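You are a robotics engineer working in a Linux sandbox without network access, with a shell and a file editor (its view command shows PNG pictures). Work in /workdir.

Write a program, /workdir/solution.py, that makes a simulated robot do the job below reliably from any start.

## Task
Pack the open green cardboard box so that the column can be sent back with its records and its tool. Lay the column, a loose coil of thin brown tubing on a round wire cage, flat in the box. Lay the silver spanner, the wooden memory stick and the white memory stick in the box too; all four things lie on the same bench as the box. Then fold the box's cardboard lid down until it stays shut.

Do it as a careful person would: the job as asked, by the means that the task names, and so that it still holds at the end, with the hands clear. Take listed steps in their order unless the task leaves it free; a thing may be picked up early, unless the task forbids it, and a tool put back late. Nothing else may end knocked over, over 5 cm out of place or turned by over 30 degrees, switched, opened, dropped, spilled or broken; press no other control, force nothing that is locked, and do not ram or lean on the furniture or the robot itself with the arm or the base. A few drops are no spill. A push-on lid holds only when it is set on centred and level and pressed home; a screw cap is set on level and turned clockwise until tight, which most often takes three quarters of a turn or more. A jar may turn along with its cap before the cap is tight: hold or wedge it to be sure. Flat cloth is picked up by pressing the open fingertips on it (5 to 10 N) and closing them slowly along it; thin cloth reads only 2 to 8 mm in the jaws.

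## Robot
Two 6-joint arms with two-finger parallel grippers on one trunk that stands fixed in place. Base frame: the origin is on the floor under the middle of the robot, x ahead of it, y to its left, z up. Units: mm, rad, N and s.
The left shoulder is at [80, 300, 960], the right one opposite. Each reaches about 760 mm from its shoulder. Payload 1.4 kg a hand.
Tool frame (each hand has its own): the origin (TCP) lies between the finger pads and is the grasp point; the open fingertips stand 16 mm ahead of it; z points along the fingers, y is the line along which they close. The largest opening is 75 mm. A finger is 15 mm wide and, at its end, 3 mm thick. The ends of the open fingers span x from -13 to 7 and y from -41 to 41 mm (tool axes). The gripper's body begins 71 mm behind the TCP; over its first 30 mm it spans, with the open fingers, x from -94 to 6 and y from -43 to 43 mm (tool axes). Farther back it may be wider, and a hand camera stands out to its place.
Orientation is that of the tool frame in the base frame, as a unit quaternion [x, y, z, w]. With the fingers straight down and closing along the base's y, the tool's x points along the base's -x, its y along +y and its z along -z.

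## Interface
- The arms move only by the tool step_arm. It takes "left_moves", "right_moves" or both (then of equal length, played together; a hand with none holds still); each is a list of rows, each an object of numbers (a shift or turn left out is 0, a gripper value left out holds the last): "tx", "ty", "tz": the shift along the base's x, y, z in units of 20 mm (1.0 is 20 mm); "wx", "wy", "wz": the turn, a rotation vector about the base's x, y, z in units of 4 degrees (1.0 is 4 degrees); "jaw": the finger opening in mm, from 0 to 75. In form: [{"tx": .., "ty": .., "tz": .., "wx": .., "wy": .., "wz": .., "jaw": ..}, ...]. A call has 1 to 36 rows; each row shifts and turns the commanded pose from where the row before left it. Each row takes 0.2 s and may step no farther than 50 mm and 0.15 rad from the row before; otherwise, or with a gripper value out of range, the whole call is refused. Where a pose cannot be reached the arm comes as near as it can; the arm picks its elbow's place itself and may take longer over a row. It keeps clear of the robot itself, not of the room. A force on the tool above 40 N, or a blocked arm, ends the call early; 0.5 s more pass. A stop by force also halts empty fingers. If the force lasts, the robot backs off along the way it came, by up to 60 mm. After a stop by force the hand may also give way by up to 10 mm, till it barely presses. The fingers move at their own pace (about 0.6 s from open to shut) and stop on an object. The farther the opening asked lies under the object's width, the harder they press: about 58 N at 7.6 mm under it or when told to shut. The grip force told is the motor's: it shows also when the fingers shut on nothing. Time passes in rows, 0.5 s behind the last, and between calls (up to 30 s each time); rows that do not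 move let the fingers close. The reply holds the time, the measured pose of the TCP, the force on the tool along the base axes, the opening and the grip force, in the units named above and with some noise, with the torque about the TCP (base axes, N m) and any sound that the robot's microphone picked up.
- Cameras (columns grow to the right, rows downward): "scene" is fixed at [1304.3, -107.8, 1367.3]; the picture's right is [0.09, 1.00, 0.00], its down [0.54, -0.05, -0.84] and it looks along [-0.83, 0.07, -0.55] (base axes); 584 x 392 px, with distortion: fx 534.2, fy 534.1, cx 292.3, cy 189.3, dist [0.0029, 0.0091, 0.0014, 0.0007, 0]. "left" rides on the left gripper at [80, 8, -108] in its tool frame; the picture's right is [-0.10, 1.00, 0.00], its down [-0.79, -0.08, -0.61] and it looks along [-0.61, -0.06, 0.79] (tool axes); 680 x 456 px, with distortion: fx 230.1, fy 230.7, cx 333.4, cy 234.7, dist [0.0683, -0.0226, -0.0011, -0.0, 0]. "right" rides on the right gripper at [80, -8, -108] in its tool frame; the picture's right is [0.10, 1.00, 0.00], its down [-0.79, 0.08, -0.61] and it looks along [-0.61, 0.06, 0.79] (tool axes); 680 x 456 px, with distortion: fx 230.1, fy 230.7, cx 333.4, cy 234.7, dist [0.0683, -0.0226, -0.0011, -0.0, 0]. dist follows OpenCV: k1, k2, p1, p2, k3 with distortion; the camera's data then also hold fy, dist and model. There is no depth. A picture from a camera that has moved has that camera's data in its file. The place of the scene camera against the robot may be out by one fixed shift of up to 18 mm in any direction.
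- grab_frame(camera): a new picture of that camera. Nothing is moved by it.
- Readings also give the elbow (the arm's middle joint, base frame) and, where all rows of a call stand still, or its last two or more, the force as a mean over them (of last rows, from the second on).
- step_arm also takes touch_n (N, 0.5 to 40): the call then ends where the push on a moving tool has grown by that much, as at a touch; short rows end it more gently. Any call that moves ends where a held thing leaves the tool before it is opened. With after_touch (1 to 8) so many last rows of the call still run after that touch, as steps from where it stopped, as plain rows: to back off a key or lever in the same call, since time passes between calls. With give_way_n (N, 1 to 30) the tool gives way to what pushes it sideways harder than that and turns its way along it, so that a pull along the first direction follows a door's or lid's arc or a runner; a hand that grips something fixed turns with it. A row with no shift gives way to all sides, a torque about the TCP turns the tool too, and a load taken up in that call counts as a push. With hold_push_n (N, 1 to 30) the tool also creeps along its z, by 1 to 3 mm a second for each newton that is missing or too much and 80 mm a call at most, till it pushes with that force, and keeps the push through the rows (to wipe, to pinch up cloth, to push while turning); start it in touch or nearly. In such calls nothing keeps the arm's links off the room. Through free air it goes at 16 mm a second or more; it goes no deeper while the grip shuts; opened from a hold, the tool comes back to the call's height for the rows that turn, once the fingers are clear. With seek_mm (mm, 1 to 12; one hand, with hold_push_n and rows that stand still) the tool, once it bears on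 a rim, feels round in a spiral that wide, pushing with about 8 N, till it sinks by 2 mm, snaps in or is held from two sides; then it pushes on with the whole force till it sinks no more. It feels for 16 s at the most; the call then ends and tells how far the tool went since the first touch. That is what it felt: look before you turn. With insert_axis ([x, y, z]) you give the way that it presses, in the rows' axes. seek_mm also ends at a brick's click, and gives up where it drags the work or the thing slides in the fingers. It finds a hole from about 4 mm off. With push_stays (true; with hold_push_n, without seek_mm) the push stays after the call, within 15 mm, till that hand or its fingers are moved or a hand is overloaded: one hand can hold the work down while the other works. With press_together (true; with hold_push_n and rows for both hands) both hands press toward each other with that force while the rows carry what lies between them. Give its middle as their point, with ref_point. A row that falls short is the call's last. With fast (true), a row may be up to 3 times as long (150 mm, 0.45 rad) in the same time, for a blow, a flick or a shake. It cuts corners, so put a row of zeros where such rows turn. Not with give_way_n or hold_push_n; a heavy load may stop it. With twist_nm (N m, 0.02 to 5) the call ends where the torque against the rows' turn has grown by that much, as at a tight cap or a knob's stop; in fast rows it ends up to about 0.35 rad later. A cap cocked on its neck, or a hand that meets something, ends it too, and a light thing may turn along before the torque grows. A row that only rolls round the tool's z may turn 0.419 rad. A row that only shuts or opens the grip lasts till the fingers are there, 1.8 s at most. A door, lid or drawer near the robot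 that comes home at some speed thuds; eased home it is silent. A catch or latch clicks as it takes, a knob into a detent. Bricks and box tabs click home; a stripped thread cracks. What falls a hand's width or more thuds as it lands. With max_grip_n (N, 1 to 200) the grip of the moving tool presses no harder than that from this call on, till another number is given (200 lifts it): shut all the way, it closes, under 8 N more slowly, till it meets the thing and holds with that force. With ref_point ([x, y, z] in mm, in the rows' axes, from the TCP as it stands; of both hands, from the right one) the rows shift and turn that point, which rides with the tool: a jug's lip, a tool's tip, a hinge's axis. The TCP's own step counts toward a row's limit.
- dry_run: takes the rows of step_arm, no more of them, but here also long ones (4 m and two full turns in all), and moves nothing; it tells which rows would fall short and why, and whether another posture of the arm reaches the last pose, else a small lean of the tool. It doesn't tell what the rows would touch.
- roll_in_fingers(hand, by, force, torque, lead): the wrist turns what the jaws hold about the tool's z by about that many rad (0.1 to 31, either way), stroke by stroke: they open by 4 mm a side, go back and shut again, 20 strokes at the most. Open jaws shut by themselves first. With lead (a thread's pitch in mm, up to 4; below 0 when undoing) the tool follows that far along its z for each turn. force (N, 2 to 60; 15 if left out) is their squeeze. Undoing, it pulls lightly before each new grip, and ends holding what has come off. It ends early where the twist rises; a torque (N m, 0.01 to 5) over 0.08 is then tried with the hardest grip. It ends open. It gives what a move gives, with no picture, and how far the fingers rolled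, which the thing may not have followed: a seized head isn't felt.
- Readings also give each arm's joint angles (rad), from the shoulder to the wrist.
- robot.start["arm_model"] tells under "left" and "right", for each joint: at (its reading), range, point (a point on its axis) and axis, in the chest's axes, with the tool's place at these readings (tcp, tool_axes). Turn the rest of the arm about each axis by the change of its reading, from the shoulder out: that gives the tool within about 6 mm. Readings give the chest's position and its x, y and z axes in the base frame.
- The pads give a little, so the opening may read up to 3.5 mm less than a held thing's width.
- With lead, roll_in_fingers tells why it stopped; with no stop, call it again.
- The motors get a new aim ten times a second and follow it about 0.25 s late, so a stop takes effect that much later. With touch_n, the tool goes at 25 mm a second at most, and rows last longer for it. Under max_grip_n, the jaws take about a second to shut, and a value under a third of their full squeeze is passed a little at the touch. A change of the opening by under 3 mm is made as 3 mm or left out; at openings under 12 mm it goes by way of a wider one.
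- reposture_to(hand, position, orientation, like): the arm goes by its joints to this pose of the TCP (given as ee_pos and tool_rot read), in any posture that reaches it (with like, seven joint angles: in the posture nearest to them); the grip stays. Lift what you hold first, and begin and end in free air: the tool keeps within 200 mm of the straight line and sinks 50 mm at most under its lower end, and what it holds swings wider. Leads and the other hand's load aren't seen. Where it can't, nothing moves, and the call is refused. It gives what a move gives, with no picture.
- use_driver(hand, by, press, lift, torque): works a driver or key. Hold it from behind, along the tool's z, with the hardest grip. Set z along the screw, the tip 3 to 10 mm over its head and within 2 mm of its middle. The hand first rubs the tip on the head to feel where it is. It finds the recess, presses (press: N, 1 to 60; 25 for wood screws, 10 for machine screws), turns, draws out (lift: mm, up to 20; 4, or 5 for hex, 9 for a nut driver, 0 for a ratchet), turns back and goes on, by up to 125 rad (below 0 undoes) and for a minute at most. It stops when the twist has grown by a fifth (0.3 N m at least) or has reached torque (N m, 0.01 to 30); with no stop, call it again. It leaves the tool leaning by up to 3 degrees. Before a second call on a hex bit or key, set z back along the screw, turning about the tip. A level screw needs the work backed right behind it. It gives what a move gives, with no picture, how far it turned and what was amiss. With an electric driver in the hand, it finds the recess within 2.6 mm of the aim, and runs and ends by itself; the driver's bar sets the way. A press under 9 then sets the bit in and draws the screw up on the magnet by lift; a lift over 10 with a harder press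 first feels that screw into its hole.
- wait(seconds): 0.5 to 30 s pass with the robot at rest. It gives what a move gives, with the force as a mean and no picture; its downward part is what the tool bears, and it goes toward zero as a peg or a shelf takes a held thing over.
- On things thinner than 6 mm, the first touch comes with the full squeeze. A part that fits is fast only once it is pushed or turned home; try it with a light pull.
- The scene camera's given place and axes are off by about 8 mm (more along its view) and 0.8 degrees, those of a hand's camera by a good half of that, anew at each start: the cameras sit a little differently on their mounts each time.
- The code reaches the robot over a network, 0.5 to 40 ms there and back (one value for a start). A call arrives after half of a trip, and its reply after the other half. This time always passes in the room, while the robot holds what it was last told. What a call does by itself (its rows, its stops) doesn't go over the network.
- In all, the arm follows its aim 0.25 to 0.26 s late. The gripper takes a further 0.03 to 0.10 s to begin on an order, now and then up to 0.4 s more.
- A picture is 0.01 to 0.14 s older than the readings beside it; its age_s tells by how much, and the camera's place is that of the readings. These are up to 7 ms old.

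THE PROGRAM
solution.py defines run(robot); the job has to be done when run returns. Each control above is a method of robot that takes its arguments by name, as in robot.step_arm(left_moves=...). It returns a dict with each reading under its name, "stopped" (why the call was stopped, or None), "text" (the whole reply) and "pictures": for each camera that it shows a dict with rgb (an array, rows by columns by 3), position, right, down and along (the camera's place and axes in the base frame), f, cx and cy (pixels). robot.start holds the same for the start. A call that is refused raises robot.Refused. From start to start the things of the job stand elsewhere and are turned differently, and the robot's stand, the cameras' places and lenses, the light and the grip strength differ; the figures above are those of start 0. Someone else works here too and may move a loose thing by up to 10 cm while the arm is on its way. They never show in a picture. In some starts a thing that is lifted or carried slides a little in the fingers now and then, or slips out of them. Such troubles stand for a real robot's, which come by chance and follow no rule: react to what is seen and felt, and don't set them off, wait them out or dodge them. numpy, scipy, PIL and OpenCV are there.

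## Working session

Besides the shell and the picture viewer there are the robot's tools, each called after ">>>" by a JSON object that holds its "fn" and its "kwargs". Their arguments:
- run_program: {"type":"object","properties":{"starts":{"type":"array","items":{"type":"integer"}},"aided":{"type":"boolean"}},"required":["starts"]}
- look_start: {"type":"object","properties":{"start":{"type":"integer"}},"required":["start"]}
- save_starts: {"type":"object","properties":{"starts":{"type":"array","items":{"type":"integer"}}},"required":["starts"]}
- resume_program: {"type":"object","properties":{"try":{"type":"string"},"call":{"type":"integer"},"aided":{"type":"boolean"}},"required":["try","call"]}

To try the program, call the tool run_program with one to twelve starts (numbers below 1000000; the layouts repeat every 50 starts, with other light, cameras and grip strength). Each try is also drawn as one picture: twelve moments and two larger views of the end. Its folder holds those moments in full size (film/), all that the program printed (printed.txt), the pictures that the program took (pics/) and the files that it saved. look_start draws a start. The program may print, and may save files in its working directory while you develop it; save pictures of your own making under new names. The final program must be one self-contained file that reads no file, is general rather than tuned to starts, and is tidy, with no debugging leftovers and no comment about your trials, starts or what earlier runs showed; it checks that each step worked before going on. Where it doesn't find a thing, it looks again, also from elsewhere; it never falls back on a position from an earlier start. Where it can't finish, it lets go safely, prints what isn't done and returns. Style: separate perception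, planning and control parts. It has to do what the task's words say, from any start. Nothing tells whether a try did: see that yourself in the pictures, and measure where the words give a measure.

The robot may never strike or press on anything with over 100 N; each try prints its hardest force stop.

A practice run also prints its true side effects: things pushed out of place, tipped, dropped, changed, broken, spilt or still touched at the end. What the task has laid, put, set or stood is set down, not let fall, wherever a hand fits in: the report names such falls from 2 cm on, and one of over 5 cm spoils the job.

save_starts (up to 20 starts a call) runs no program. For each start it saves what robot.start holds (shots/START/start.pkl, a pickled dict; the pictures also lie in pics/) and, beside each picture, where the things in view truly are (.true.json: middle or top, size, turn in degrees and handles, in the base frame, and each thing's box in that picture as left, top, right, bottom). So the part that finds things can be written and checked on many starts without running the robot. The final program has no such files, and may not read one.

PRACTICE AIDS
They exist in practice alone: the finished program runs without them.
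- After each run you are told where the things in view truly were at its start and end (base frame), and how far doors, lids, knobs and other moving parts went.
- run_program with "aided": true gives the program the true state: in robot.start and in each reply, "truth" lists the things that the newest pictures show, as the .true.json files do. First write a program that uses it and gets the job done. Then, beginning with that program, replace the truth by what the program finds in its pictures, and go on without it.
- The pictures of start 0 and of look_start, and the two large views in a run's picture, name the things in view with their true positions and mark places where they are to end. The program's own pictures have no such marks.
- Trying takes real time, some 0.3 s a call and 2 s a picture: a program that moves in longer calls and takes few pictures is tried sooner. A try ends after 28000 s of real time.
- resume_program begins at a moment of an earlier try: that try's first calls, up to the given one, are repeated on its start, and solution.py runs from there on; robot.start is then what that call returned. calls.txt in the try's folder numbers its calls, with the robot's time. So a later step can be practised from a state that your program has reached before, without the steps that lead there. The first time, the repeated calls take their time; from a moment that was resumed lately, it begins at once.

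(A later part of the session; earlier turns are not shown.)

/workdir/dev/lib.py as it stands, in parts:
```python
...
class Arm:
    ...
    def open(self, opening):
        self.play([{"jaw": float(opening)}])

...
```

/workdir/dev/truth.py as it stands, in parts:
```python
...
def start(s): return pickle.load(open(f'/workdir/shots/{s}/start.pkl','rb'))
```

>>> {"fn": "run_program", "kwargs": {"starts": [118,119,120,123,124,125,126,127,128,129,131,132], "aided": true}}

```text
start 118: the program ran to its end; ended at 423 s after 267 calls; force stops 0; side effects: none; picture: runs/028_start118/film.png
truly, at the start (base frame, mm): capillary column middle [473.0, 360.0, 767.0], turned 57.0 degrees; column box top [579.0, 100.0, 753.0], turned 176.0 degrees; wooden memory stick middle [491.0, -179.0, 755.0], turned 9.0 degrees; white memory stick middle [579.0, -213.0, 754.0], turned -105.0 degrees; 10 mm spanner middle [526.0, -369.0, 753.0], turned 168.0 degrees; column box lid middle [573.0, 11.0, 955.0], turned to 79.9 degrees (shut 0.0, open 100.0); column box middle [579.0, 100.0, 799.0], turned 176.0 degrees; headspace cap middle [805.0, -314.0, 821.0], turned -90.0 degrees; headspace vial middle [805.0, -314.0, 787.0], turned -90.0 degrees; headspace cap middle [813.0, -262.0, 821.0], turned -90.0 degrees; headspace cap middle [805.0, -210.0, 821.0], turned -90.0 degrees; headspace vial middle [813.0, -262.0, 787.0], turned -90.0 degrees; headspace vial middle [805.0, -210.0, 787.0], turned -90.0 degrees; lab beaker middle [815.0, -400.0, 797.0], turned -90.0 degrees; vial cap middle [804.0, -150.0, 782.0], turned -90.0 degrees
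truly, at the end (base frame, mm): capillary column middle [612.0, 102.0, 771.0], turned -116.0 degrees; column box top [581.0, 100.0, 753.0], turned 176.0 degrees; wooden memory stick middle [610.0, 87.0, 759.0], turned -93.0 degrees; 10 mm spanner middle [497.0, 128.0, 757.0], turned 106.0 degrees; column box lid middle [581.0, 100.0, 849.0], turned to -0.0 degrees (shut 0.0, open 100.0); microfibre cloth middle [513.0, -762.0, 753.0], its own corners [[414.0, -660.0, 753.0], [409.0, -854.0, 753.0], [605.0, -861.0, 753.0], [610.0, -666.0, 754.0]], 100% lying open
truly, parts that move: column box lid turns from 0 (shut) to 100 (open) degrees: 79.9 at the start, -0 to 96.7 on the way, -0 at the end; vortex switch turns from -10 (shut) to 10 (open) degrees: -10 at the start, -10 to -10 on the way, -10 at the end
The box is packed and shut.

start 119: the program ran to its end; ended at 384 s after 268 calls; force stops 0; side effects: none; picture: runs/028_start119/film.png
truly, at the start (base frame, mm): capillary column middle [501.0, 329.0, 767.0], turned -157.0 degrees; column box top [559.0, -25.0, 753.0], turned 102.0 degrees; wooden memory stick middle [470.0, -239.0, 755.0], turned 175.0 degrees; white memory stick middle [405.0, -417.0, 754.0], turned 78.0 degrees; 10 mm spanner middle [516.0, -351.0, 753.0], turned -95.0 degrees; column box lid middle [472.0, -44.0, 955.0], turned to 79.9 degrees (shut 0.0, open 100.0); column box middle [559.0, -25.0, 799.0], turned 102.0 degrees; headspace cap middle [805.0, -260.0, 821.0], turned -90.0 degrees; headspace cap middle [805.0, -364.0, 821.0], turned -90.0 degrees; headspace cap middle [813.0, -312.0, 821.0], turned -90.0 degrees; headspace vial middle [805.0, -260.0, 787.0], turned -90.0 degrees; headspace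 vial middle [805.0, -364.0, 787.0], turned -90.0 degrees; headspace vial middle [813.0, -312.0, 787.0], turned -90.0 degrees; vial cap middle [804.0, -200.0, 782.0], turned -90.0 degrees; vial cap middle [804.0, -143.0, 782.0], turned -90.0 degrees
truly, at the end (base frame, mm): column box lid middle [562.0, -21.0, 849.0], turned to -0.0 degrees (shut 0.0, open 100.0)
truly, parts that move: column box lid turns from 0 (shut) to 100 (open) degrees: 79.9 at the start, -0 to 98.4 on the way, -0 at the end
The box is packed and shut.

start 120: the program ran to its end; ended at 443 s after 318 calls; force stops 0; side effects: none; picture: runs/028_start120/film.png
truly, at the start (base frame, mm): capillary column middle [558.0, 266.0, 767.0], turned -175.0 degrees; column box top [546.0, -14.0, 753.0], turned 101.0 degrees; wooden memory stick middle [479.0, -240.0, 755.0], turned -83.0 degrees; white memory stick middle [506.0, -293.0, 754.0], turned 143.0 degrees; 10 mm spanner middle [510.0, -399.0, 753.0], turned 40.0 degrees; column box lid middle [459.0, -31.0, 955.0], turned to 79.9 degrees (shut 0.0, open 100.0); column box middle [546.0, -14.0, 799.0], turned 101.0 degrees; headspace cap middle [805.0, -260.0, 821.0], turned -90.0 degrees; headspace cap middle [805.0, -364.0, 821.0], turned -90.0 degrees; headspace cap middle [813.0, -312.0, 821.0], turned -90.0 degrees; headspace vial middle [805.0, -260.0, 787.0], turned -90.0 degrees; headspace vial middle [805.0, -364.0, 787.0], turned -90.0 degrees; headspace vial middle [813.0, -312.0, 787.0], turned -90.0 degrees; vial cap middle [804.0, -200.0, 782.0], turned -90.0 degrees; vial cap middle [804.0, -143.0, 782.0], turned -90.0 degrees
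truly, at the end (base frame, mm): capillary column middle [532.0, 30.0, 771.0], turned 118.0 degrees; wooden memory stick middle [508.0, -99.0, 759.0], turned -2.0 degrees; white memory stick middle [618.0, -109.0, 758.0], turned -171.0 degrees; 10 mm spanner middle [578.0, -89.0, 757.0], turned 52.0 degrees; column box lid middle [546.0, -13.0, 849.0], turned to -0.0 degrees (shut 0.0, open 100.0)
truly, parts that move: column box lid turns from 0 (shut) to 100 (open) degrees: 79.9 at the start, -0 to 98.9 on the way, -0 at the end; vortex switch turns from -10 (shut) to 10 (open) degrees: -10 at the start, -10 to -10 on the way, -10 at the end; stirrer plate heat dial turns from 270 (shut) to 0 (open) degrees: 270 at the start, 270 to 270 on the way, 270 at the end
Setback: the right arm was stopped in row 1 (right hand): the held thing left the tool; the commanded pose is now the measured one
The box is packed and shut.

start 123: the program ran to its end; ended at 445 s after 274 calls; force stops 0; side effects: none; picture: runs/028_start123/film.png
truly, at the start (base frame, mm): capillary column middle [537.0, 332.0, 767.0], turned -56.0 degrees; column box top [599.0, 33.0, 753.0], turned -169.0 degrees; wooden memory stick middle [522.0, -196.0, 755.0], turned -38.0 degrees; white memory stick middle [437.0, -386.0, 754.0], turned 60.0 degrees; 10 mm spanner middle [588.0, -288.0, 753.0], turned -92.0 degrees; column box lid middle [615.0, -54.0, 955.0], turned to 79.9 degrees (shut 0.0, open 100.0); column box middle [599.0, 33.0, 799.0], turned -169.0 degrees; headspace cap middle [805.0, -314.0, 821.0], turned -90.0 degrees; headspace vial middle [805.0, -314.0, 787.0], turned -90.0 degrees; headspace cap middle [813.0, -262.0, 821.0], turned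 -90.0 degrees; headspace cap middle [805.0, -210.0, 821.0], turned -90.0 degrees; headspace vial middle [813.0, -262.0, 787.0], turned -90.0 degrees; headspace vial middle [805.0, -210.0, 787.0], turned -90.0 degrees; lab beaker middle [815.0, -400.0, 797.0], turned -90.0 degrees; vial cap middle [804.0, -150.0, 782.0], turned -90.0 degrees
truly, at the end (base frame, mm): capillary column middle [630.0, 46.0, 771.0], turned -124.0 degrees; wooden memory stick middle [634.0, 34.0, 759.0], turned -78.0 degrees; white memory stick middle [500.0, -17.0, 758.0], turned 115.0 degrees; 10 mm spanner middle [514.0, 38.0, 757.0], turned 119.0 degrees; column box lid middle [598.0, 34.0, 849.0], turned to -0.0 degrees (shut 0.0, open 100.0); microfibre cloth middle [513.0, -762.0, 753.0], its own corners [[414.0, -660.0, 753.0], [409.0, -854.0, 753.0], [605.0, -861.0, 753.0], [610.0, -666.0, 754.0]], 100% lying open
truly, parts that move: column box lid turns from 0 (shut) to 100 (open) degrees: 79.9 at the start, -0 to 96.3 on the way, -0 at the end; vortex switch turns from -10 (shut) to 10 (open) degrees: -10 at the start, -10 to -10 on the way, -10 at the end
The box is packed and shut.

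start 124: the program ran to its end; ended at 460 s after 335 calls; force stops 0; side effects: none; picture: runs/028_start124/film.png
truly, at the start (base frame, mm): capillary column middle [501.0, 452.0, 767.0], turned -67.0 degrees; column box top [630.0, 159.0, 753.0], turned 97.0 degrees; wooden memory stick middle [486.0, -224.0, 755.0], turned -29.0 degrees; white memory stick middle [629.0, -323.0, 754.0], turned -106.0 degrees; 10 mm spanner middle [603.0, -216.0, 753.0], turned 61.0 degrees; column box lid middle [542.0, 149.0, 955.0], turned to 79.9 degrees (shut 0.0, open 100.0)
truly, at the end (base frame, mm): capillary column middle [621.0, 191.0, 771.0], turned 19.0 degrees; column box lid middle [632.0, 153.0, 849.0], turned to -0.0 degrees (shut 0.0, open 100.0); microfibre cloth middle [563.0, -762.0, 753.0], its own corners [[464.0, -660.0, 753.0], [459.0, -854.0, 753.0], [655.0, -861.0, 753.0], [660.0, -666.0, 754.0]], 100% lying open
truly, parts that move: column box lid turns from 0 (shut) to 100 (open) degrees: 79.9 at the start, -0 to 98.1 on the way, -0 at the end; second ctrl key slides from 0 (shut) to 3 (open) mm: -0 at the start, -0 to -0 on the way, -0 at the end; menu key slides from 0 (shut) to 3 (open) mm: -0 at the start, -0 to -0 on the way, -0 at the end; left key slides from 0 (shut) to 3 (open) mm: -0 at the start, -0 to -0 on the way, -0 at the end; sys key slides from 0 (shut) to 3 (open) mm: -0 at the start, -0 to -0 on the way, -0 at the end; down key slides from 0 (shut) to 3 (open) mm: -0 at the start, -0 to -0 on the way, -0 at the end; second alt key slides from 0 (shut) to 3 (open) mm: -0 at the start, -0 to -0 on the way, -0 at the end
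Setback: the fingers have missed the spanner
The box is packed and shut.

start 125: the program ran to its end; ended at 317 s after 209 calls; force stops 0; side effects: none; picture: runs/028_start125/film.png
truly, at the start (base frame, mm): capillary column middle [578.0, 309.0, 767.0], turned 144.0 degrees; column box top [548.0, -47.0, 753.0], turned -84.0 degrees; wooden memory stick middle [484.0, -249.0, 755.0], turned -52.0 degrees; white memory stick middle [485.0, -331.0, 754.0], turned 1.0 degrees; 10 mm spanner middle [537.0, -401.0, 753.0], turned -20.0 degrees; column box lid middle [636.0, -37.0, 955.0], turned to 79.9 degrees (shut 0.0, open 100.0); column box middle [548.0, -47.0, 799.0], turned -84.0 degrees
truly, at the end (base frame, mm): capillary column middle [551.0, -105.0, 771.0], turned 93.0 degrees; column box lid middle [546.0, -48.0, 849.0], turned to -0.0 degrees (shut 0.0, open 100.0)
truly, parts that move: column box lid turns from 0 (shut) to 100 (open) degrees: 79.9 at the start, -0 to 79.9 on the way, -0 at the end
The box is packed and shut.

start 126: the program ran to its end; ended at 292 s after 199 calls; force stops 0; side effects: none; picture: runs/028_start126/film.png
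truly, at the start (base frame, mm): capillary column middle [488.0, 303.0, 767.0], turned -3.0 degrees; wooden memory stick middle [425.0, -312.0, 755.0], turned -150.0 degrees; white memory stick middle [425.0, -400.0, 754.0], turned 135.0 degrees; 10 mm spanner middle [530.0, -431.0, 753.0], turned -134.0 degrees; column box lid middle [515.0, -3.0, 955.0], turned to 79.9 degrees (shut 0.0, open 100.0); column box middle [472.0, -81.0, 799.0], turned -29.0 degrees; headspace cap middle [755.0, -310.0, 821.0], turned -90.0 degrees; headspace cap middle [763.0, -362.0, 821.0], turned -90.0 degrees; headspace cap middle [755.0, -414.0, 821.0], turned -90.0 degrees; headspace vial middle [755.0, -414.0, 787.0], turned -90.0 degrees; vial cap middle [754.0, -150.0, 782.0], turned -90.0 degrees; vial cap middle [797.0, -207.0, 782.0], turned -90.0 degrees; preparation rack middle [790.0, -200.0, 761.0], turned -90.0 degrees; lab beaker middle [765.0, -500.0, 797.0], turned -90.0 degrees; vial cap middle [797.0, -150.0, 782.0], turned -90.0 degrees
truly, at the end (base frame, mm): capillary column middle [504.0, -91.0, 771.0], turned -11.0 degrees; column box lid middle [473.0, -82.0, 849.0], turned to -0.0 degrees (shut 0.0, open 100.0); column box middle [473.0, -82.0, 799.0], turned -29.0 degrees; headspace cap middle [755.0, -414.0, 821.0], turned -90.0 degrees
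truly, parts that move: column box lid turns from 0 (shut) to 100 (open) degrees: 79.9 at the start, -0 to 79.9 on the way, -0 at the end; vortex switch turns from -10 (shut) to 10 (open) degrees: -10 at the start, -10 to -10 on the way, -10 at the end; vortex cup slides from 0 (shut) to 3 (open) mm: -0 at the start, -0 to -0 on the way, -0 at the end
The box is packed and shut.

start 127: the program ran to its end; ended at 313 s after 207 calls; force stops 0; side effects: none; picture: runs/028_start127/film.png
truly, at the start (base frame, mm): capillary column middle [523.0, 351.0, 767.0], turned 104.0 degrees; column box top [536.0, 55.0, 753.0], turned -86.0 degrees; wooden memory stick middle [438.0, -283.0, 755.0], turned 148.0 degrees; white memory stick middle [459.0, -417.0, 754.0], turned -104.0 degrees; 10 mm spanner middle [605.0, -298.0, 753.0], turned -12.0 degrees; column box lid middle [625.0, 61.0, 955.0], turned to 79.9 degrees (shut 0.0, open 100.0); column box middle [536.0, 55.0, 799.0], turned -86.0 degrees; headspace cap middle [805.0, -310.0, 821.0], turned -90.0 degrees; headspace vial middle [805.0, -310.0, 787.0], turned -90.0 degrees; vial cap middle [804.0, -250.0, 782.0], turned -90.0 degrees; headspace cap middle [813.0, -362.0, 821.0], turned -90.0 degrees; headspace cap middle [805.0, -414.0, 821.0], turned -90.0 degrees; vial cap middle [804.0, -193.0, 782.0], turned -90.0 degrees; headspace vial middle [813.0, -362.0, 787.0], turned -90.0 degrees; headspace vial middle [805.0, -414.0, 787.0], turned -90.0 degrees; vial cap middle [804.0, -150.0, 782.0], turned -90.0 degrees
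truly, at the end (base frame, mm): capillary column middle [526.0, 96.0, 771.0], turned 54.0 degrees; column box top [535.0, 55.0, 753.0], turned -86.0 degrees; wooden memory stick middle [514.0, 77.0, 759.0], turned 165.0 degrees; white memory stick middle [559.0, -54.0, 758.0], turned 31.0 degrees; 10 mm spanner middle [516.0, -34.0, 757.0], turned 33.0 degrees; column box lid middle [535.0, 55.0, 849.0], turned to -0.0 degrees (shut 0.0, open 100.0)
truly, parts that move: column box lid turns from 0 (shut) to 100 (open) degrees: 79.9 at the start, -0 to 79.9 on the way, -0 at the end
The box is packed and shut.

start 128: the program ran to its end; ended at 359 s after 234 calls; force stops 0; side effects: none; picture: runs/028_start128/film.png
truly, at the start (base frame, mm): capillary column middle [530.0, 394.0, 767.0], turned -174.0 degrees; column box top [502.0, 135.0, 753.0], turned 6.0 degrees; wooden memory stick middle [391.0, -249.0, 755.0], turned -36.0 degrees; white memory stick middle [403.0, -345.0, 754.0], turned 154.0 degrees; 10 mm spanner middle [563.0, -214.0, 753.0], turned 46.0 degrees; column box lid middle [493.0, 223.0, 955.0], turned to 79.9 degrees (shut 0.0, open 100.0); headspace cap middle [805.0, -210.0, 821.0], turned -90.0 degrees; headspace vial middle [813.0, -262.0, 787.0], turned -90.0 degrees; headspace vial middle [805.0, -210.0, 787.0], turned -90.0 degrees; vial cap middle [804.0, -150.0, 782.0], turned -90.0 degrees; sample vial middle [804.0, -150.0, 768.0], turned -90.0 degrees
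truly, at the end (base frame, mm): white memory stick middle [397.0, 89.0, 758.0], turned 95.0 degrees; column box lid middle [503.0, 134.0, 849.0], turned to -0.0 degrees (shut 0.0, open 100.0); column box middle [503.0, 134.0, 799.0], turned 6.0 degrees; microfibre cloth middle [513.0, -762.0, 753.0], its own corners [[414.0, -660.0, 753.0], [409.0, -854.0, 753.0], [605.0, -861.0, 753.0], [610.0, -666.0, 754.0]], 100% lying open
truly, parts that move: column box lid turns from 0 (shut) to 100 (open) degrees: 79.9 at the start, -0 to 79.9 on the way, -0 at the end
Setback: the fingers have missed the spanner
The box is packed and shut.

start 129: the program ran to its end; ended at 299 s after 210 calls; force stops 0; side effects: none; picture: runs/028_start129/film.png
truly, at the start (base frame, mm): capillary column middle [532.0, 287.0, 767.0], turned -92.0 degrees; column box top [515.0, -10.0, 753.0], turned -36.0 degrees; wooden memory stick middle [518.0, -237.0, 755.0], turned 132.0 degrees; white memory stick middle [461.0, -363.0, 754.0], turned 134.0 degrees; 10 mm spanner middle [591.0, -347.0, 753.0], turned -13.0 degrees; column box lid middle [567.0, 62.0, 955.0], turned to 79.9 degrees (shut 0.0, open 100.0); column box middle [515.0, -10.0, 799.0], turned -36.0 degrees; headspace cap middle [805.0, -260.0, 821.0], turned -90.0 degrees; headspace cap middle [805.0, -364.0, 821.0], turned -90.0 degrees; headspace cap middle [813.0, -312.0, 821.0], turned -90.0 degrees; headspace vial middle [805.0, -260.0, 787.0], turned -90.0 degrees; headspace vial middle [805.0, -364.0, 787.0], turned -90.0 degrees; headspace vial middle [813.0, -312.0, 787.0], turned -90.0 degrees; vial cap middle [804.0, -200.0, 782.0], turned -90.0 degrees; vial cap middle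 [804.0, -143.0, 782.0], turned -90.0 degrees
truly, at the end (base frame, mm): capillary column middle [559.0, -30.0, 771.0], turned -95.0 degrees; wooden memory stick middle [568.0, -39.0, 759.0], turned 81.0 degrees; white memory stick middle [428.0, -34.0, 758.0], turned 144.0 degrees; column box lid middle [514.0, -10.0, 849.0], turned to -0.0 degrees (shut 0.0, open 100.0)
truly, parts that move: column box lid turns from 0 (shut) to 100 (open) degrees: 79.9 at the start, -0 to 79.9 on the way, -0 at the end; vortex switch turns from -10 (shut) to 10 (open) degrees: -10 at the start, -10 to -10 on the way, -10 at the end
The box is packed and shut.

start 131: the program ran to its end; ended at 463 s after 299 calls; force stops 0; side effects: none; picture: runs/028_start131/film.png
truly, at the start (base frame, mm): capillary column middle [545.0, 353.0, 767.0], turned -151.0 degrees; column box top [607.0, -2.0, 753.0], turned 110.0 degrees; wooden memory stick middle [489.0, -366.0, 755.0], turned -28.0 degrees; white memory stick middle [436.0, -455.0, 754.0], turned -123.0 degrees; 10 mm spanner middle [467.0, -233.0, 753.0], turned -172.0 degrees; column box lid middle [524.0, -32.0, 955.0], turned to 79.9 degrees (shut 0.0, open 100.0); column box middle [607.0, -2.0, 799.0], turned 110.0 degrees; headspace cap middle [805.0, -260.0, 821.0], turned -90.0 degrees; headspace cap middle [805.0, -364.0, 821.0], turned -90.0 degrees; headspace cap middle [813.0, -312.0, 821.0], turned -90.0 degrees; headspace vial middle [805.0, -260.0, 787.0], turned -90.0 degrees; headspace vial middle [805.0, -364.0, 787.0], turned -90.0 degrees; headspace vial middle [813.0, -312.0, 787.0], turned -90.0 degrees; vial cap middle [804.0, -200.0, 782.0], turned -90.0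 degrees; vial cap middle [804.0, -143.0, 782.0], turned -90.0 degrees
truly, at the end (base frame, mm): capillary column middle [629.0, -67.0, 771.0], turned 97.0 degrees; column box top [624.0, -20.0, 753.0], turned 105.0 degrees; wooden memory stick middle [625.0, -60.0, 759.0], turned 172.0 degrees; white memory stick middle [612.0, 88.0, 758.0], turned -164.0 degrees; 10 mm spanner middle [625.0, 51.0, 757.0], turned 20.0 degrees; column box lid middle [537.0, -44.0, 955.0], turned to 80.6 degrees (shut 0.0, open 100.0)
truly, parts that move: column box lid turns from 0 (shut) to 100 (open) degrees: 79.9 at the start, 79.3 to 82 on the way, 80.6 at the end; vortex switch turns from -10 (shut) to 10 (open) degrees: -10 at the start, -10 to -10 on the way, -10 at the end; pad zero key slides from 0 (shut) to 3 (open) mm: -0 at the start, -0 to -0 on the way, -0 at the end
Setback: the left arm is held up
Setback: the left arm is held up
Setback: the left arm is held up
Setback: the left arm is held up
Setback: the left arm is held up
Setback: the left arm is held up
Not finished, as the left arm is held up: the lid is not shut

start 132: the program ran to its end; ended at 384 s after 259 calls; force stops 0; side effects: none; picture: runs/028_start132/film.png
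truly, at the start (base frame, mm): capillary column middle [479.0, 383.0, 767.0], turned -20.0 degrees; column box top [588.0, 25.0, 753.0], turned 20.0 degrees; wooden memory stick middle [392.0, -172.0, 755.0], turned 178.0 degrees; white memory stick middle [569.0, -394.0, 754.0], turned -156.0 degrees; 10 mm spanner middle [473.0, -273.0, 753.0], turned -144.0 degrees; column box lid middle [558.0, 108.0, 955.0], turned to 79.9 degrees (shut 0.0, open 100.0); column box middle [588.0, 25.0, 799.0], turned 20.0 degrees; headspace cap middle [805.0, -260.0, 821.0], turned -90.0 degrees; headspace cap middle [805.0, -364.0, 821.0], turned -90.0 degrees; headspace cap middle [813.0, -312.0, 821.0], turned -90.0 degrees; headspace vial middle [805.0, -260.0, 787.0], turned -90.0 degrees; headspace vial middle [805.0, -364.0, 787.0], turned -90.0 degrees; headspace vial middle [813.0, -312.0, 787.0], turned -90.0 degrees; vial cap middle [804.0, -200.0, 782.0], turned -90.0 degrees; vial cap middle [804.0, -143.0, 782.0], turned -90.0 degrees
truly, at the end (base frame, mm): capillary column middle [617.0, 49.0, 771.0], turned 35.0 degrees; white memory stick middle [491.0, -37.0, 758.0], turned -69.0 degrees; column box lid middle [586.0, 27.0, 849.0], turned to -0.0 degrees (shut 0.0, open 100.0)
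truly, parts that move: column box lid turns from 0 (shut) to 100 (open) degrees: 79.9 at the start, -0 to 79.9 on the way, -0 at the end; vortex switch turns from -10 (shut) to 10 (open) degrees: -10 at the start, -10 to -10 on the way, -10 at the end
Setback: the white memory stick keeps being moved
The box is packed and shut.
```

```bash
cd /workdir && cat /tmp/equiv.txt; n=$(grep -n "shut_lid" runs/028_start131/trace.txt | head -1 | cut -d: -f1); sed -n "$((n-12)),\$p" runs/028_start131/trace.txt | cut -c1-230 | head -120
```

```text
024_start100 (181,) (181,) 0.0
024_start110 (187,) (187,) 0.0
[  376 c236 p78]    settle left p [431.2  76.5 842.1] miss [-0.3  0.3  4.2] F [-2.1, 1.0, 0.1] jaw 56.0
[  379 c237 p78]    grip left p [432.   75.8 842.3] miss [ 0.5 -0.4  4.4] F [-2.3, 1.5, 1.2] jaw 2.8
[  391 c249 p78]    settle left p [554.9 128.3 845.1] miss [4.9 0.  7.2] F [-5.8, 2.1, -1.7] jaw 2.8
[  392 c250 p78]    open left p [552.8 127.6 845.6] miss [ 2.8 -0.7  7.7] F [-4.3, 1.3, -1.0] jaw 56.2
[  392 c251 p79] slide_leg left [608.2  -0.9 110.1  81.8]
[  396 c253 p79]    travel left p [488.8 131.8 890.6] miss [ 0.9 -2.9  3.5] F [0.2, 1.3, -1.1] jaw 56.2 clear 30 5s
[  396 c255 p81]    fit left ok  n54 0.82 s2 err [ 1.9 -0.9 -0.  -0.2] off [ 0.1  0.9 -0.6 -0.9 -0.9 -3.2] doubt 1.6
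[  399 c257 p81]    travel left p [480.2 128.6 845. ] miss [ 3.9 -1.9  7. ] F [-7.6, 5.6, 0.3] jaw 56.2 clear 16 3s
[  402 c261 p81]    settle left p [476.3 126.1 839. ] miss [ 0.1 -4.3  1.1] F [-2.8, 2.4, -0.5] jaw 56.2
[  405 c262 p81]    grip left p [476.2 127.4 838.8] miss [-0.  -3.   0.9] F [-1.2, 1.3, 0.0] jaw 2.8
[  418 c275 p81]    settle left p [632.9 161.6 839.8] miss [ 7.9 -2.   2.1] F [-1.4, 0.0, -2.3] jaw 2.8
[  419 c276 p81]    open left p [627.9 163.1 838.4] miss [ 2.9 -0.5  0.8] F [-1.5, 0.0, -2.0] jaw 56.0
[  419 c278 p83] shut_lid
[  419 c279 p84] swing_lid 0.10471975511965978
[  419 c279 p84]    plan_swing 2 [-0.87, -0.38, 11.05, -0.16, 0.01, -0.02, 15.27, -0.37, 10.42, 0.1, -0.04, -0.0, 15.6]
[  419 c279 p84]    plan_swing 45 [1.0, 0.94, 13.0, -2.89, 0.58, -0.29, 53.05, 0.94, 18.16, -3.62, 0.42, -0.9, 64.64]
[  419 c279 p84]    PATH ends -1 27 min -1 mid 34 len 815 cpu 0.5
[  422 c280 p84] SETBACK the left arm is held up
[  422 c280 p84] recover
[  423 c281 p84] SHORT ["left hand out of reach, approached as far as the arm can: row 1 (row 1: the arm can't take that pose from this posture; short by 14.0 mm and 0.087 rad)"]
[  423 c281 p84] SETBACK the left arm is held up
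[  423 c281 p84] shut_lid
[  423 c282 p85] swing_lid 0.10471975511965978
[  423 c282 p85]    plan_swing 2 [-0.7, -0.39, 15.07, -0.07, -0.09, -0.12, 17.73, -0.38, 10.0, 0.12, -0.03, -0.02, 15.39]
[  423 c282 p85]    plan_swing 45 [0.17, 0.96, 19.22, -2.93, 0.56, -0.34, 73.55, 0.99, 15.3, -3.6, 0.39, -0.9, 57.48]
[  423 c282 p85]    PATH ends 7 24 min 7 mid 18 len 1040 cpu 0.1
[  425 c283 p85] SETBACK the left arm is held up
[  425 c283 p85] recover
[  425 c283 p85]    PATH ends -5 107 min -6 mid 16 len 965 cpu 1.0
[  427 c284 p85] SHORT ['left hand out of reach, approached as far as the arm can: row 1 (row 1: the arm is stretched; short by 19.0 mm and 0.035 rad)']
[  427 c284 p85]    BIGMISS left p [656.7 122.5 853.2] miss [ 9.1 -6.5 11.8] F [-5.9, 2.5, 2.0] jaw 56.0
[  428 c285 p85] SETBACK the left arm is held up
[  428 c285 p85] shut_lid
[  428 c286 p86] swing_lid 0.10471975511965978
[  428 c286 p86]    plan_swing 2 [-0.65, -0.38, 31.87, -0.03, -0.02, -0.04, 16.27, -0.38, 10.32, 0.14, -0.06, 0.02, 15.97]
[  428 c286 p86]    plan_swing 49 [0.82, 0.98, 13.78, -3.08, 0.79, 0.35, 36.95, 0.9, 12.52, -3.63, 0.29, -0.69, 54.85]
[  428 c286 p86]    PATH ends 3 9 min 3 mid 37 len 1385 cpu 0.1
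[  431 c287 p86] SETBACK the left arm is held up
[  431 c287 p86] recover
[  433 c288 p86] SETBACK the left arm is held up
[  433 c288 p86] shut_lid
[  433 c289 p87] swing_lid 0.10471975511965978
[  433 c289 p87]    plan_swing 3 [-0.06, -0.41, 17.42, -0.56, -0.22, -0.19, 25.07, -0.39, 10.68, 0.18, -0.11, -0.0, 17.07]
[  433 c289 p87]    plan_swing 46 [0.97, 0.89, 21.27, -3.16, 0.77, 0.29, 52.55, 0.93, 19.29, -3.61, 0.41, -0.9, 70.24]
[  436 c290 p87] SETBACK the left arm is held up
[  436 c290 p87] recover
[  441 c291 p87] SETBACK the left arm is held up
[  441 c291 p87] shut_lid
[  441 c292 p88] swing_lid 0.10471975511965978
[  441 c292 p88]    plan_swing 2 [-0.43, -0.36, 11.7, -0.37, -0.05, -0.06, 16.03, -0.37, 10.57, 0.22, -0.09, 0.01, 16.55]
[  441 c292 p88]    plan_swing 43 [0.12, 0.97, 20.46, -3.17, 0.8, 0.27, 56.91, 0.99, 12.95, -3.57, 0.39, -0.86, 51.51]
[  447 c293 p88] SETBACK the left arm is held up
[  447 c293 p88] recover
[  451 c294 p88] SETBACK the left arm is held up
[  451 c294 p88] shut_lid
[  451 c295 p89] swing_lid 0.10471975511965978
[  451 c295 p89]    plan_swing 2 [-0.36, -0.38, 27.61, -0.17, -0.01, -0.06, 19.35, -0.37, 10.0, 0.2, -0.05, 0.01, 15.81]
[  451 c295 p89]    plan_swing 27 [0.92, 0.49, 24.95, -3.11, 0.66, 0.07, 47.22, 0.52, 10.0, -4.0, 0.39, -0.08, 22.57]
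[  456 c296 p89] SETBACK the left arm is held up
[  456 c296 p89] recover
[  456 c296 p89]    PATH ends 11 107 min 11 mid 58 len 525 cpu 0.5
[  458 c297 p89] SETBACK the left arm is held up
[  458 c298 p90] recover
[  463 c299 p90] SETBACK the left arm is held up
[  463 c299 p90] real 1588s cpu 270s
```

View /workdir/runs/028_start131/film.png

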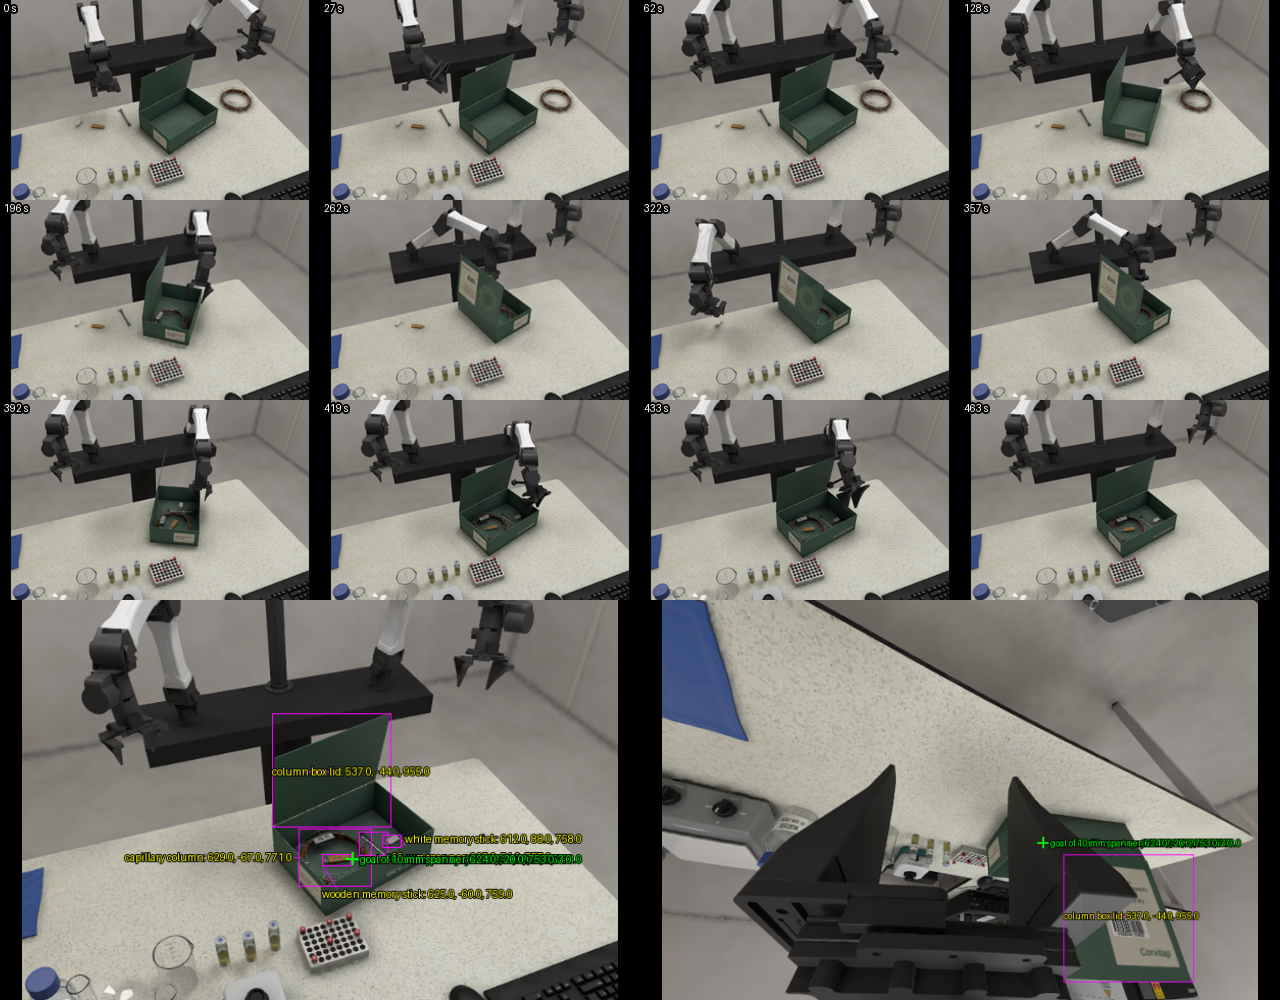

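```bash
cd /workdir && cat > solution.py <<'EOF'
def run(robot):
    print("\n".join(l for l in robot.start["text"].split("\n") if not l.startswith(("right_", "chest"))))
EOF
grep -n -E "SHORT|BIGMISS|SETBACK" runs/028_start131/trace.txt | cut -c1-250 | head -20; grep -c SHORT runs/02[248]_start*/trace.txt | grep -v ":0"; grep -h SHORT runs/0[12]*_start*/trace.txt | cut -c1-250 | head -30
```

```text
91:[  215 c112 p41] SHORT ["left hand out of reach, approached as far as the arm can: row 1 (row 1: the arm can't take that pose from this posture; short by 0.0 mm and 0.07 rad)"]
95:[  219 c114 p42]    BIGMISS left p [524.6 230.1 986.1] miss [ 9.6  0.4 13.9] F [4.0, -1.2, -0.1] jaw 74.8
200:[  422 c280 p84] SETBACK the left arm is held up
202:[  423 c281 p84] SHORT ["left hand out of reach, approached as far as the arm can: row 1 (row 1: the arm can't take that pose from this posture; short by 14.0 mm and 0.087 rad)"]
203:[  423 c281 p84] SETBACK the left arm is held up
209:[  425 c283 p85] SETBACK the left arm is held up
212:[  427 c284 p85] SHORT ['left hand out of reach, approached as far as the arm can: row 1 (row 1: the arm is stretched; short by 19.0 mm and 0.035 rad)']
213:[  427 c284 p85]    BIGMISS left p [656.7 122.5 853.2] miss [ 9.1 -6.5 11.8] F [-5.9, 2.5, 2.0] jaw 56.0
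214:[  428 c285 p85] SETBACK the left arm is held up
220:[  431 c287 p86] SETBACK the left arm is held up
222:[  433 c288 p86] SETBACK the left arm is held up
227:[  436 c290 p87] SETBACK the left arm is held up
229:[  441 c291 p87] SETBACK the left arm is held up
234:[  447 c293 p88] SETBACK the left arm is held up
236:[  451 c294 p88] SETBACK the left arm is held up
241:[  456 c296 p89] SETBACK the left arm is held up
244:[  458 c297 p89] SETBACK the left arm is held up
246:[  463 c299 p90] SETBACK the left arm is held up
runs/028_start131/trace.txt:3
[  215 c112 p41] SHORT ["left hand out of reach, approached as far as the arm can: row 1 (row 1: the arm can't take that pose from this posture; short by 0.0 mm and 0.07 rad)"]
[  423 c281 p84] SHORT ["left hand out of reach, approached as far as the arm can: row 1 (row 1: the arm can't take that pose from this posture; short by 14.0 mm and 0.087 rad)"]
[  427 c284 p85] SHORT ['left hand out of reach, approached as far as the arm can: row 1 (row 1: the arm is stretched; short by 19.0 mm and 0.035 rad)']
```

>>> {"fn": "resume_program", "kwargs": {"try": "028_start131", "call": 280}}

```text
start 131: the program ran to its end; ended at 422 s after 0 calls; force stops 0; side effects: none; picture: runs/029_start131/film.png
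truly, at the start (base frame, mm): capillary column middle [545.0, 353.0, 767.0], turned -151.0 degrees; column box top [607.0, -2.0, 753.0], turned 110.0 degrees; wooden memory stick middle [489.0, -366.0, 755.0], turned -28.0 degrees; white memory stick middle [436.0, -455.0, 754.0], turned -123.0 degrees; 10 mm spanner middle [467.0, -233.0, 753.0], turned -172.0 degrees; column box lid middle [524.0, -32.0, 955.0], turned to 79.9 degrees (shut 0.0, open 100.0); column box middle [607.0, -2.0, 799.0], turned 110.0 degrees; headspace cap middle [805.0, -260.0, 821.0], turned -90.0 degrees; headspace cap middle [805.0, -364.0, 821.0], turned -90.0 degrees; headspace cap middle [813.0, -312.0, 821.0], turned -90.0 degrees; headspace vial middle [805.0, -260.0, 787.0], turned -90.0 degrees; headspace vial middle [805.0, -364.0, 787.0], turned -90.0 degrees; headspace vial middle [813.0, -312.0, 787.0], turned -90.0 degrees; vial cap middle [804.0, -200.0, 782.0], turned -90.0 degrees; vial cap middle [804.0, -143.0, 782.0], turned -90.0 degrees
truly, at the end (base frame, mm): capillary column middle [623.0, -49.0, 771.0], turned 101.0 degrees; column box top [615.0, -3.0, 753.0], turned 109.0 degrees; wooden memory stick middle [618.0, -43.0, 759.0], turned 175.0 degrees; white memory stick middle [596.0, 103.0, 758.0], turned -160.0 degrees; 10 mm spanner middle [611.0, 68.0, 757.0], turned 24.0 degrees; column box lid middle [532.0, -31.0, 955.0], turned to 79.3 degrees (shut 0.0, open 100.0); column box middle [615.0, -3.0, 799.0], turned 109.0 degrees; vial cap middle [804.0, -100.0, 782.0], turned -90.0 degrees; vial cap middle [847.0, -100.0, 782.0], turned -90.0 degrees; vial cap middle [804.0, -143.0, 782.0], turned -90.0 degrees; preparation rack middle [840.0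, -150.0, 761.0], turned -90.0 degrees; vial cap middle [847.0, -157.0, 782.0], turned -90.0 degrees; vial cap middle [804.0, -200.0, 782.0], turned -90.0 degrees; vial cap middle [876.0, -200.0, 782.0], turned -90.0 degrees
truly, parts that move: column box lid turns from 0 (shut) to 100 (open) degrees: 79.9 at the start, 79.3 to 82 on the way, 79.3 at the end
t: 421.8
left_ee_pos: [644.6, 159.6, 875.4]
left_tool_rot: [-0.137, 0.947, 0.039, 0.289]
left_ft_force: [-4.6, 0.9, 2.5]
left_moment: [-0.07, -0.1, 0.02]
left_gripper_width: 56.0
left_grasp_force: 0.0
left_joint angles: [0.286, 1.269, 0.0, 0.284, 1.07, 1.873, 0.494]
left_elbow: [320.9, 223.1, 1038.1]
left joints allow a turn about the tool's z of: [0.0, -1.571]
```

```bash
cd /workdir && cat > solution.py <<'EOF'
def run(robot):
    print({k: v for k, v in robot.start.items() if k not in ("pictures", "truth", "arm_model") and not k.startswith(("right_", "chest"))})
    r = robot.step_arm(left_moves=[{"tx": 0.0}] * 3)
    print(r["text"])
EOF
sed -n 78,100p runs/028_start131/trace.txt | cut -c1-250; python - <<'EOF'
import pickle, numpy as np
log, start = pickle.load(open('/workdir/runs/028_start131/log.pkl','rb'))
print(start['arm_model']['left'])
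EOF
```

```text
[  164 c93 p39]    fit right ok  n62 1.00 s2 err [2.8 0.8 0.6 0.3] off [-0.5 -0.3  0.2  1.2 -0.8  1.9] doubt 3.0
[  164 c93 p39]    spot wooden memory stick ['s', 'l', 'r'] 0.66 [ 479.9 -380.8] err [-16.  -14.9] yaw -179
[  164 c93 p39]    spot spanner ['s', 'l', 'r'] 0.81 [ 472.8 -234. ] err [ 0.5 -0.8] yaw 1
[  164 c93 p39]    spot white memory stick ['s', 'l', 'r'] 0.75 [ 436.3 -457.1] err [-7.5 -1.6] yaw -2
[  164 c93 p39]    plan_stage right None 14
[  164 c93 p39]    plan_legs 0 [('left', array([  39.6, -106. ,  838. ]))]
[  164 c93 p39] slide_leg left [538.8  -4.2 198.6  82.3]
[  196 c94 p39]    travel left p [614.5  80.  896.6] miss [ 2.3 -1.   5.1] F [3.4, -1.8, 2.1] jaw 55.8 clear 35 31s
[  196 c96 p41]    fit left ok  n91 0.94 s3 err [2.7 1.2 0.6 0.5] off [ 0.1  0.9 -0.8 -0.8 -1.  -3. ] doubt 1.4
[  198 c98 p41]    travel left p [588.  105.3 835.4] miss [-1.8  0.3 -2.6] F [8.4, -1.3, 1.2] jaw 55.8 clear 25 3s
[  201 c101 p41]    settle left p [589.6 105.4 837.3] miss [-0.2  0.4 -0.7] F [-13.8, 5.2, -1.4] jaw 55.8
[  203 c102 p41]    grip left p [588.9 105.9 835.1] miss [-0.9  0.9 -2.9] F [-5.4, 1.8, 0.4] jaw 2.8
[  213 c111 p41]    settle left p [466.8  84.  837.1] miss [-0.7  0.4 -0.9] F [3.7, -2.2, -2.0] jaw 2.8
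[  215 c112 p41] SHORT ["left hand out of reach, approached as far as the arm can: row 1 (row 1: the arm can't take that pose from this posture; short by 0.0 mm and 0.07 rad)"]
[  215 c112 p41]    open left p [467.2  84.4 836.4] miss [-0.3  0.8 -1.6] F [2.3, -0.6, 0.2] jaw 55.6
[  215 c113 p42] pick right spanner None
[  215 c113 p42]    plan_transfer 2+2 grasp [ 7.9  9.4 -0.2] 0.51 lay [ 72.6 -20.1] [112.3  -0.3   0.5]
[  219 c114 p42]    BIGMISS left p [524.6 230.1 986.1] miss [ 9.6  0.4 13.9] F [4.0, -1.2, -0.1] jaw 74.8
[  222 c115 p42]    travel left p [339.1 449.9 971.6] miss [-1.   0.1  1.4] F [5.4, 2.1, 2.1] jaw 74.8 clear 106 7s
[  224 c116 p42]    travel right p [ 449.3 -268.4  847.7] miss [-0.6 -1.2 -1.3] F [-0.7, -0.4, 0.3] jaw 75.0 clear 51 3s
[  224 c118 p44]    fit right ok  n29 0.94 s1 err [ 1.8  1.  -0.4  0.4] off [-0.5 -0.4  0.1  1.5 -0.7  1.8] doubt 2.0
[  224 c118 p44]    spot spanner ['r'] 0.87 [ 467.7 -232.7] err [ 0.6 -1.2] yaw 0
[  224 c118 p44]    plan_transfer 2+2 grasp [7.1 9.8 0.1] 0.50 lay [ 69.1 -20.1] [111.8  -0.4  -0.9]
{'at': [-0.51156, 0.51191, 0.0, 1.54531, 1.0746, 1.57621, -0.50649], 'range': [[-2.58309, 3.01942], [-1.53589, 2.05949], [0.0, 0.0], [0.03491, 3.05433], [-1.53589, 1.53589], [0.03491, 3.10669], [-2.05949, 2.05949]], 'point': [[60.0, 300.0, -40.9], [77.5, 309.8, 0.0], [77.5, 309.8, 0.0], [190.2, 373.1, 230.2], [403.5, 492.8, 168.7], [438.6, 512.5, 95.1], [404.4, 493.5, 59.4]], 'axis': [[0.0, 0.0, -1.0], [-0.4895, 0.872, 0.0], [0.0, 0.0, 0.0], [-0.4895, 0.872, 0.0], [-0.4895, 0.872, 0.0], [0.872, 0.4895, 0.0097], [-0.0058, -0.0095, 0.9999]], 'slides': [False, False, False, False, False, False, False], 'tcp': [361.1, 494.5, -71.9], 'tool_axes': [[-1.0, -0.005, -0.0058], [-0.0051, 0.9999, 0.0095], [0.0058, 0.0095, -0.9999]]}
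```

>>> {"fn": "resume_program", "kwargs": {"try": "028_start131", "call": 112}}

```text
start 131: the program ran to its end; ended at 216 s after 1 calls; force stops 0; side effects: column box was pushed out of place; picture: runs/030_start131/film.png
truly, at the start (base frame, mm): capillary column middle [545.0, 353.0, 767.0], turned -151.0 degrees; column box top [607.0, -2.0, 753.0], turned 110.0 degrees; wooden memory stick middle [489.0, -366.0, 755.0], turned -28.0 degrees; white memory stick middle [436.0, -455.0, 754.0], turned -123.0 degrees; 10 mm spanner middle [467.0, -233.0, 753.0], turned -172.0 degrees; column box lid middle [524.0, -32.0, 955.0], turned to 79.9 degrees (shut 0.0, open 100.0); column box middle [607.0, -2.0, 799.0], turned 110.0 degrees; headspace cap middle [805.0, -260.0, 821.0], turned -90.0 degrees; headspace cap middle [805.0, -364.0, 821.0], turned -90.0 degrees; headspace cap middle [813.0, -312.0, 821.0], turned -90.0 degrees; headspace vial middle [805.0, -260.0, 787.0], turned -90.0 degrees; headspace vial middle [805.0, -364.0, 787.0], turned -90.0 degrees; headspace vial middle [813.0, -312.0, 787.0], turned -90.0 degrees; vial cap middle [804.0, -200.0, 782.0], turned -90.0 degrees; vial cap middle [804.0, -143.0, 782.0], turned -90.0 degrees
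truly, at the end (base frame, mm): capillary column middle [580.0, 4.0, 771.0], turned -171.0 degrees; wooden memory stick middle [489.0, -366.0, 755.0], turned -28.0 degrees; white memory stick middle [436.0, -455.0, 754.0], turned -123.0 degrees; 10 mm spanner middle [467.0, -233.0, 753.0], turned -172.0 degrees; column box lid middle [564.0, -89.0, 956.0], turned to 81.6 degrees (shut 0.0, open 100.0); column box middle [536.0, -2.0, 799.0], turned -162.0 degrees; vial cap middle [804.0, -100.0, 782.0], turned -90.0 degrees; vial cap middle [804.0, -143.0, 782.0], turned -90.0 degrees; vial cap middle [847.0, -100.0, 782.0], turned -90.0 degrees; vial cap middle [804.0, -200.0, 782.0], turned -90.0 degrees; preparation rack middle [840.0, -150.0, 761.0], turned -90.0 degrees
truly, parts that move: column box lid turns from 0 (shut) to 100 (open) degrees: 79.9 at the start, 79.9 to 82 on the way, 81.6 at the end
{'stopped': None, 'text': "t: 214.7\nleft_ee_pos: [466.1, 88.1, 834.8]\nleft_tool_rot: [-0.127, 0.971, 0.034, 0.198]\nleft_ft_force: [1.3, -0.9, 0.5]\nleft_mean force: [0.42, -0.26, -0.43]\nleft_moment: [0.02, 0.01, 0.02]\nleft_gripper_width: 55.6\nleft_grasp_force: 0.1\nleft_joint angles: [0.524, 0.677, 0.0, 1.497, 0.682, 1.864, 0.742]\nleft_elbow: [219.9, 207.1, 1166.0]\nleft hand out of reach, approached as far as the arm can: row 1 (row 1: the arm can't take that pose from this posture; short by 0.0 mm and 0.07 rad)\nright_ee_pos: [340.7, -453.6, 978.4]\nright_tool_rot: [-0.191, 0.973, 0.004, 0.132]\nright_ft_force: [-0.1, -0.6, -0.2]\nright_mean force: [0.47, -0.24, -0.15]\nright_moment: [0.0, -0.05, 0.02]\nright_gripper_width: 75.0\nright_grasp_force: 0.0\nright_joint angles: [-0.487, 0.103, 0.0, 1.709, 1.129, 1.398, -0.857]\nright_elbow: [102.0, -321.9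, 1222.9]\nleft joints allow a turn about the tool's z of: [2.967, -1.222]\nchest position: [-0.1, 0.2, 960.1]\nchest axes: [[1.0, 0.0, 0.0], [0.0, 1.0, 0.0], [0.0, 0.0, 1.0]]", 't': 214.7, 'left_ee_pos': [466.1, 88.1, 834.8], 'left_tool_rot': [-0.127, 0.971, 0.034, 0.198], 'left_ft_force': [1.3, -0.9, 0.5], 'left_mean force': [0.42, -0.26, -0.43], 'left_moment': [0.02, 0.01, 0.02], 'left_gripper_width': 55.6, 'left_grasp_force': 0.1, 'left_joint angles': [0.524, 0.677, 0.0, 1.497, 0.682, 1.864, 0.742], 'left_elbow': [219.9, 207.1, 1166.0], 'left hand out of reach, approached as far as the arm can': "row 1 (row 1: the arm can't take that pose from this posture; short by 0.0 mm and 0.07 rad)", "left joints allow a turn about the tool's z of": [2.967, -1.222]}
t: 215.8
left_ee_pos: [466.0, 88.1, 834.7]
left_tool_rot: [-0.127, 0.971, 0.034, 0.198]
left_ft_force: [0.9, -0.4, 0.0]
left_mean force: [1.86, -1.09, -0.07]
left_moment: [-0.02, 0.03, 0.02]
left_gripper_width: 55.6
left_grasp_force: 0.0
left_joint angles: [0.524, 0.677, 0.0, 1.497, 0.682, 1.864, 0.742]
left_elbow: [219.9, 207.1, 1166.0]
right_ee_pos: [340.7, -453.6, 978.4]
right_tool_rot: [-0.191, 0.973, 0.004, 0.132]
right_ft_force: [-0.4, 0.5, 0.3]
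right_mean force: [0.49, -0.06, -0.06]
right_moment: [0.01, -0.02, 0.01]
right_gripper_width: 75.0
right_grasp_force: 0.0
right_joint angles: [-0.487, 0.103, 0.0, 1.709, 1.129, 1.398, -0.857]
right_elbow: [102.0, -321.9, 1222.9]
left joints allow a turn about the tool's z of: [2.967, -1.222]
chest position: [-0.1, 0.2, 960.1]
chest axes: [[1.0, 0.0, 0.0], [0.0, 1.0, 0.0], [0.0, 0.0, 1.0]]
```

```bash
cd /workdir && cat > solution.py <<'EOF'
def run(robot):
    def go(tag, rows):
        r = robot.step_arm(left_moves=rows)
        print(tag, r["left_ee_pos"], r["left_tool_rot"], r["left_joint angles"], r["stopped"], [(k, v) for k, v in r.items() if "reach" in k or "short" in str(v)[:200] and k != "text"])
    go("up", [{"tz": 2.0}] * 5)
    go("out", [{"tx": 2.0}] * 5)
    go("beyond", [{"tx": 2.0}] * 5)
    go("still", [{"tx": 0.0}] * 2)
    go("back", [{"tx": -2.0}] * 5)
    go("back", [{"tx": -2.0}] * 5)
    go("beyond+back in one call", [{"tx": 2.0}] * 10 + [{"tx": -2.0}] * 10)
    go("roll beyond", [{"wz": 2.0}] * 20)
    go("roll back", [{"wz": -2.0}] * 20)
EOF
```

```text
(no output)
```

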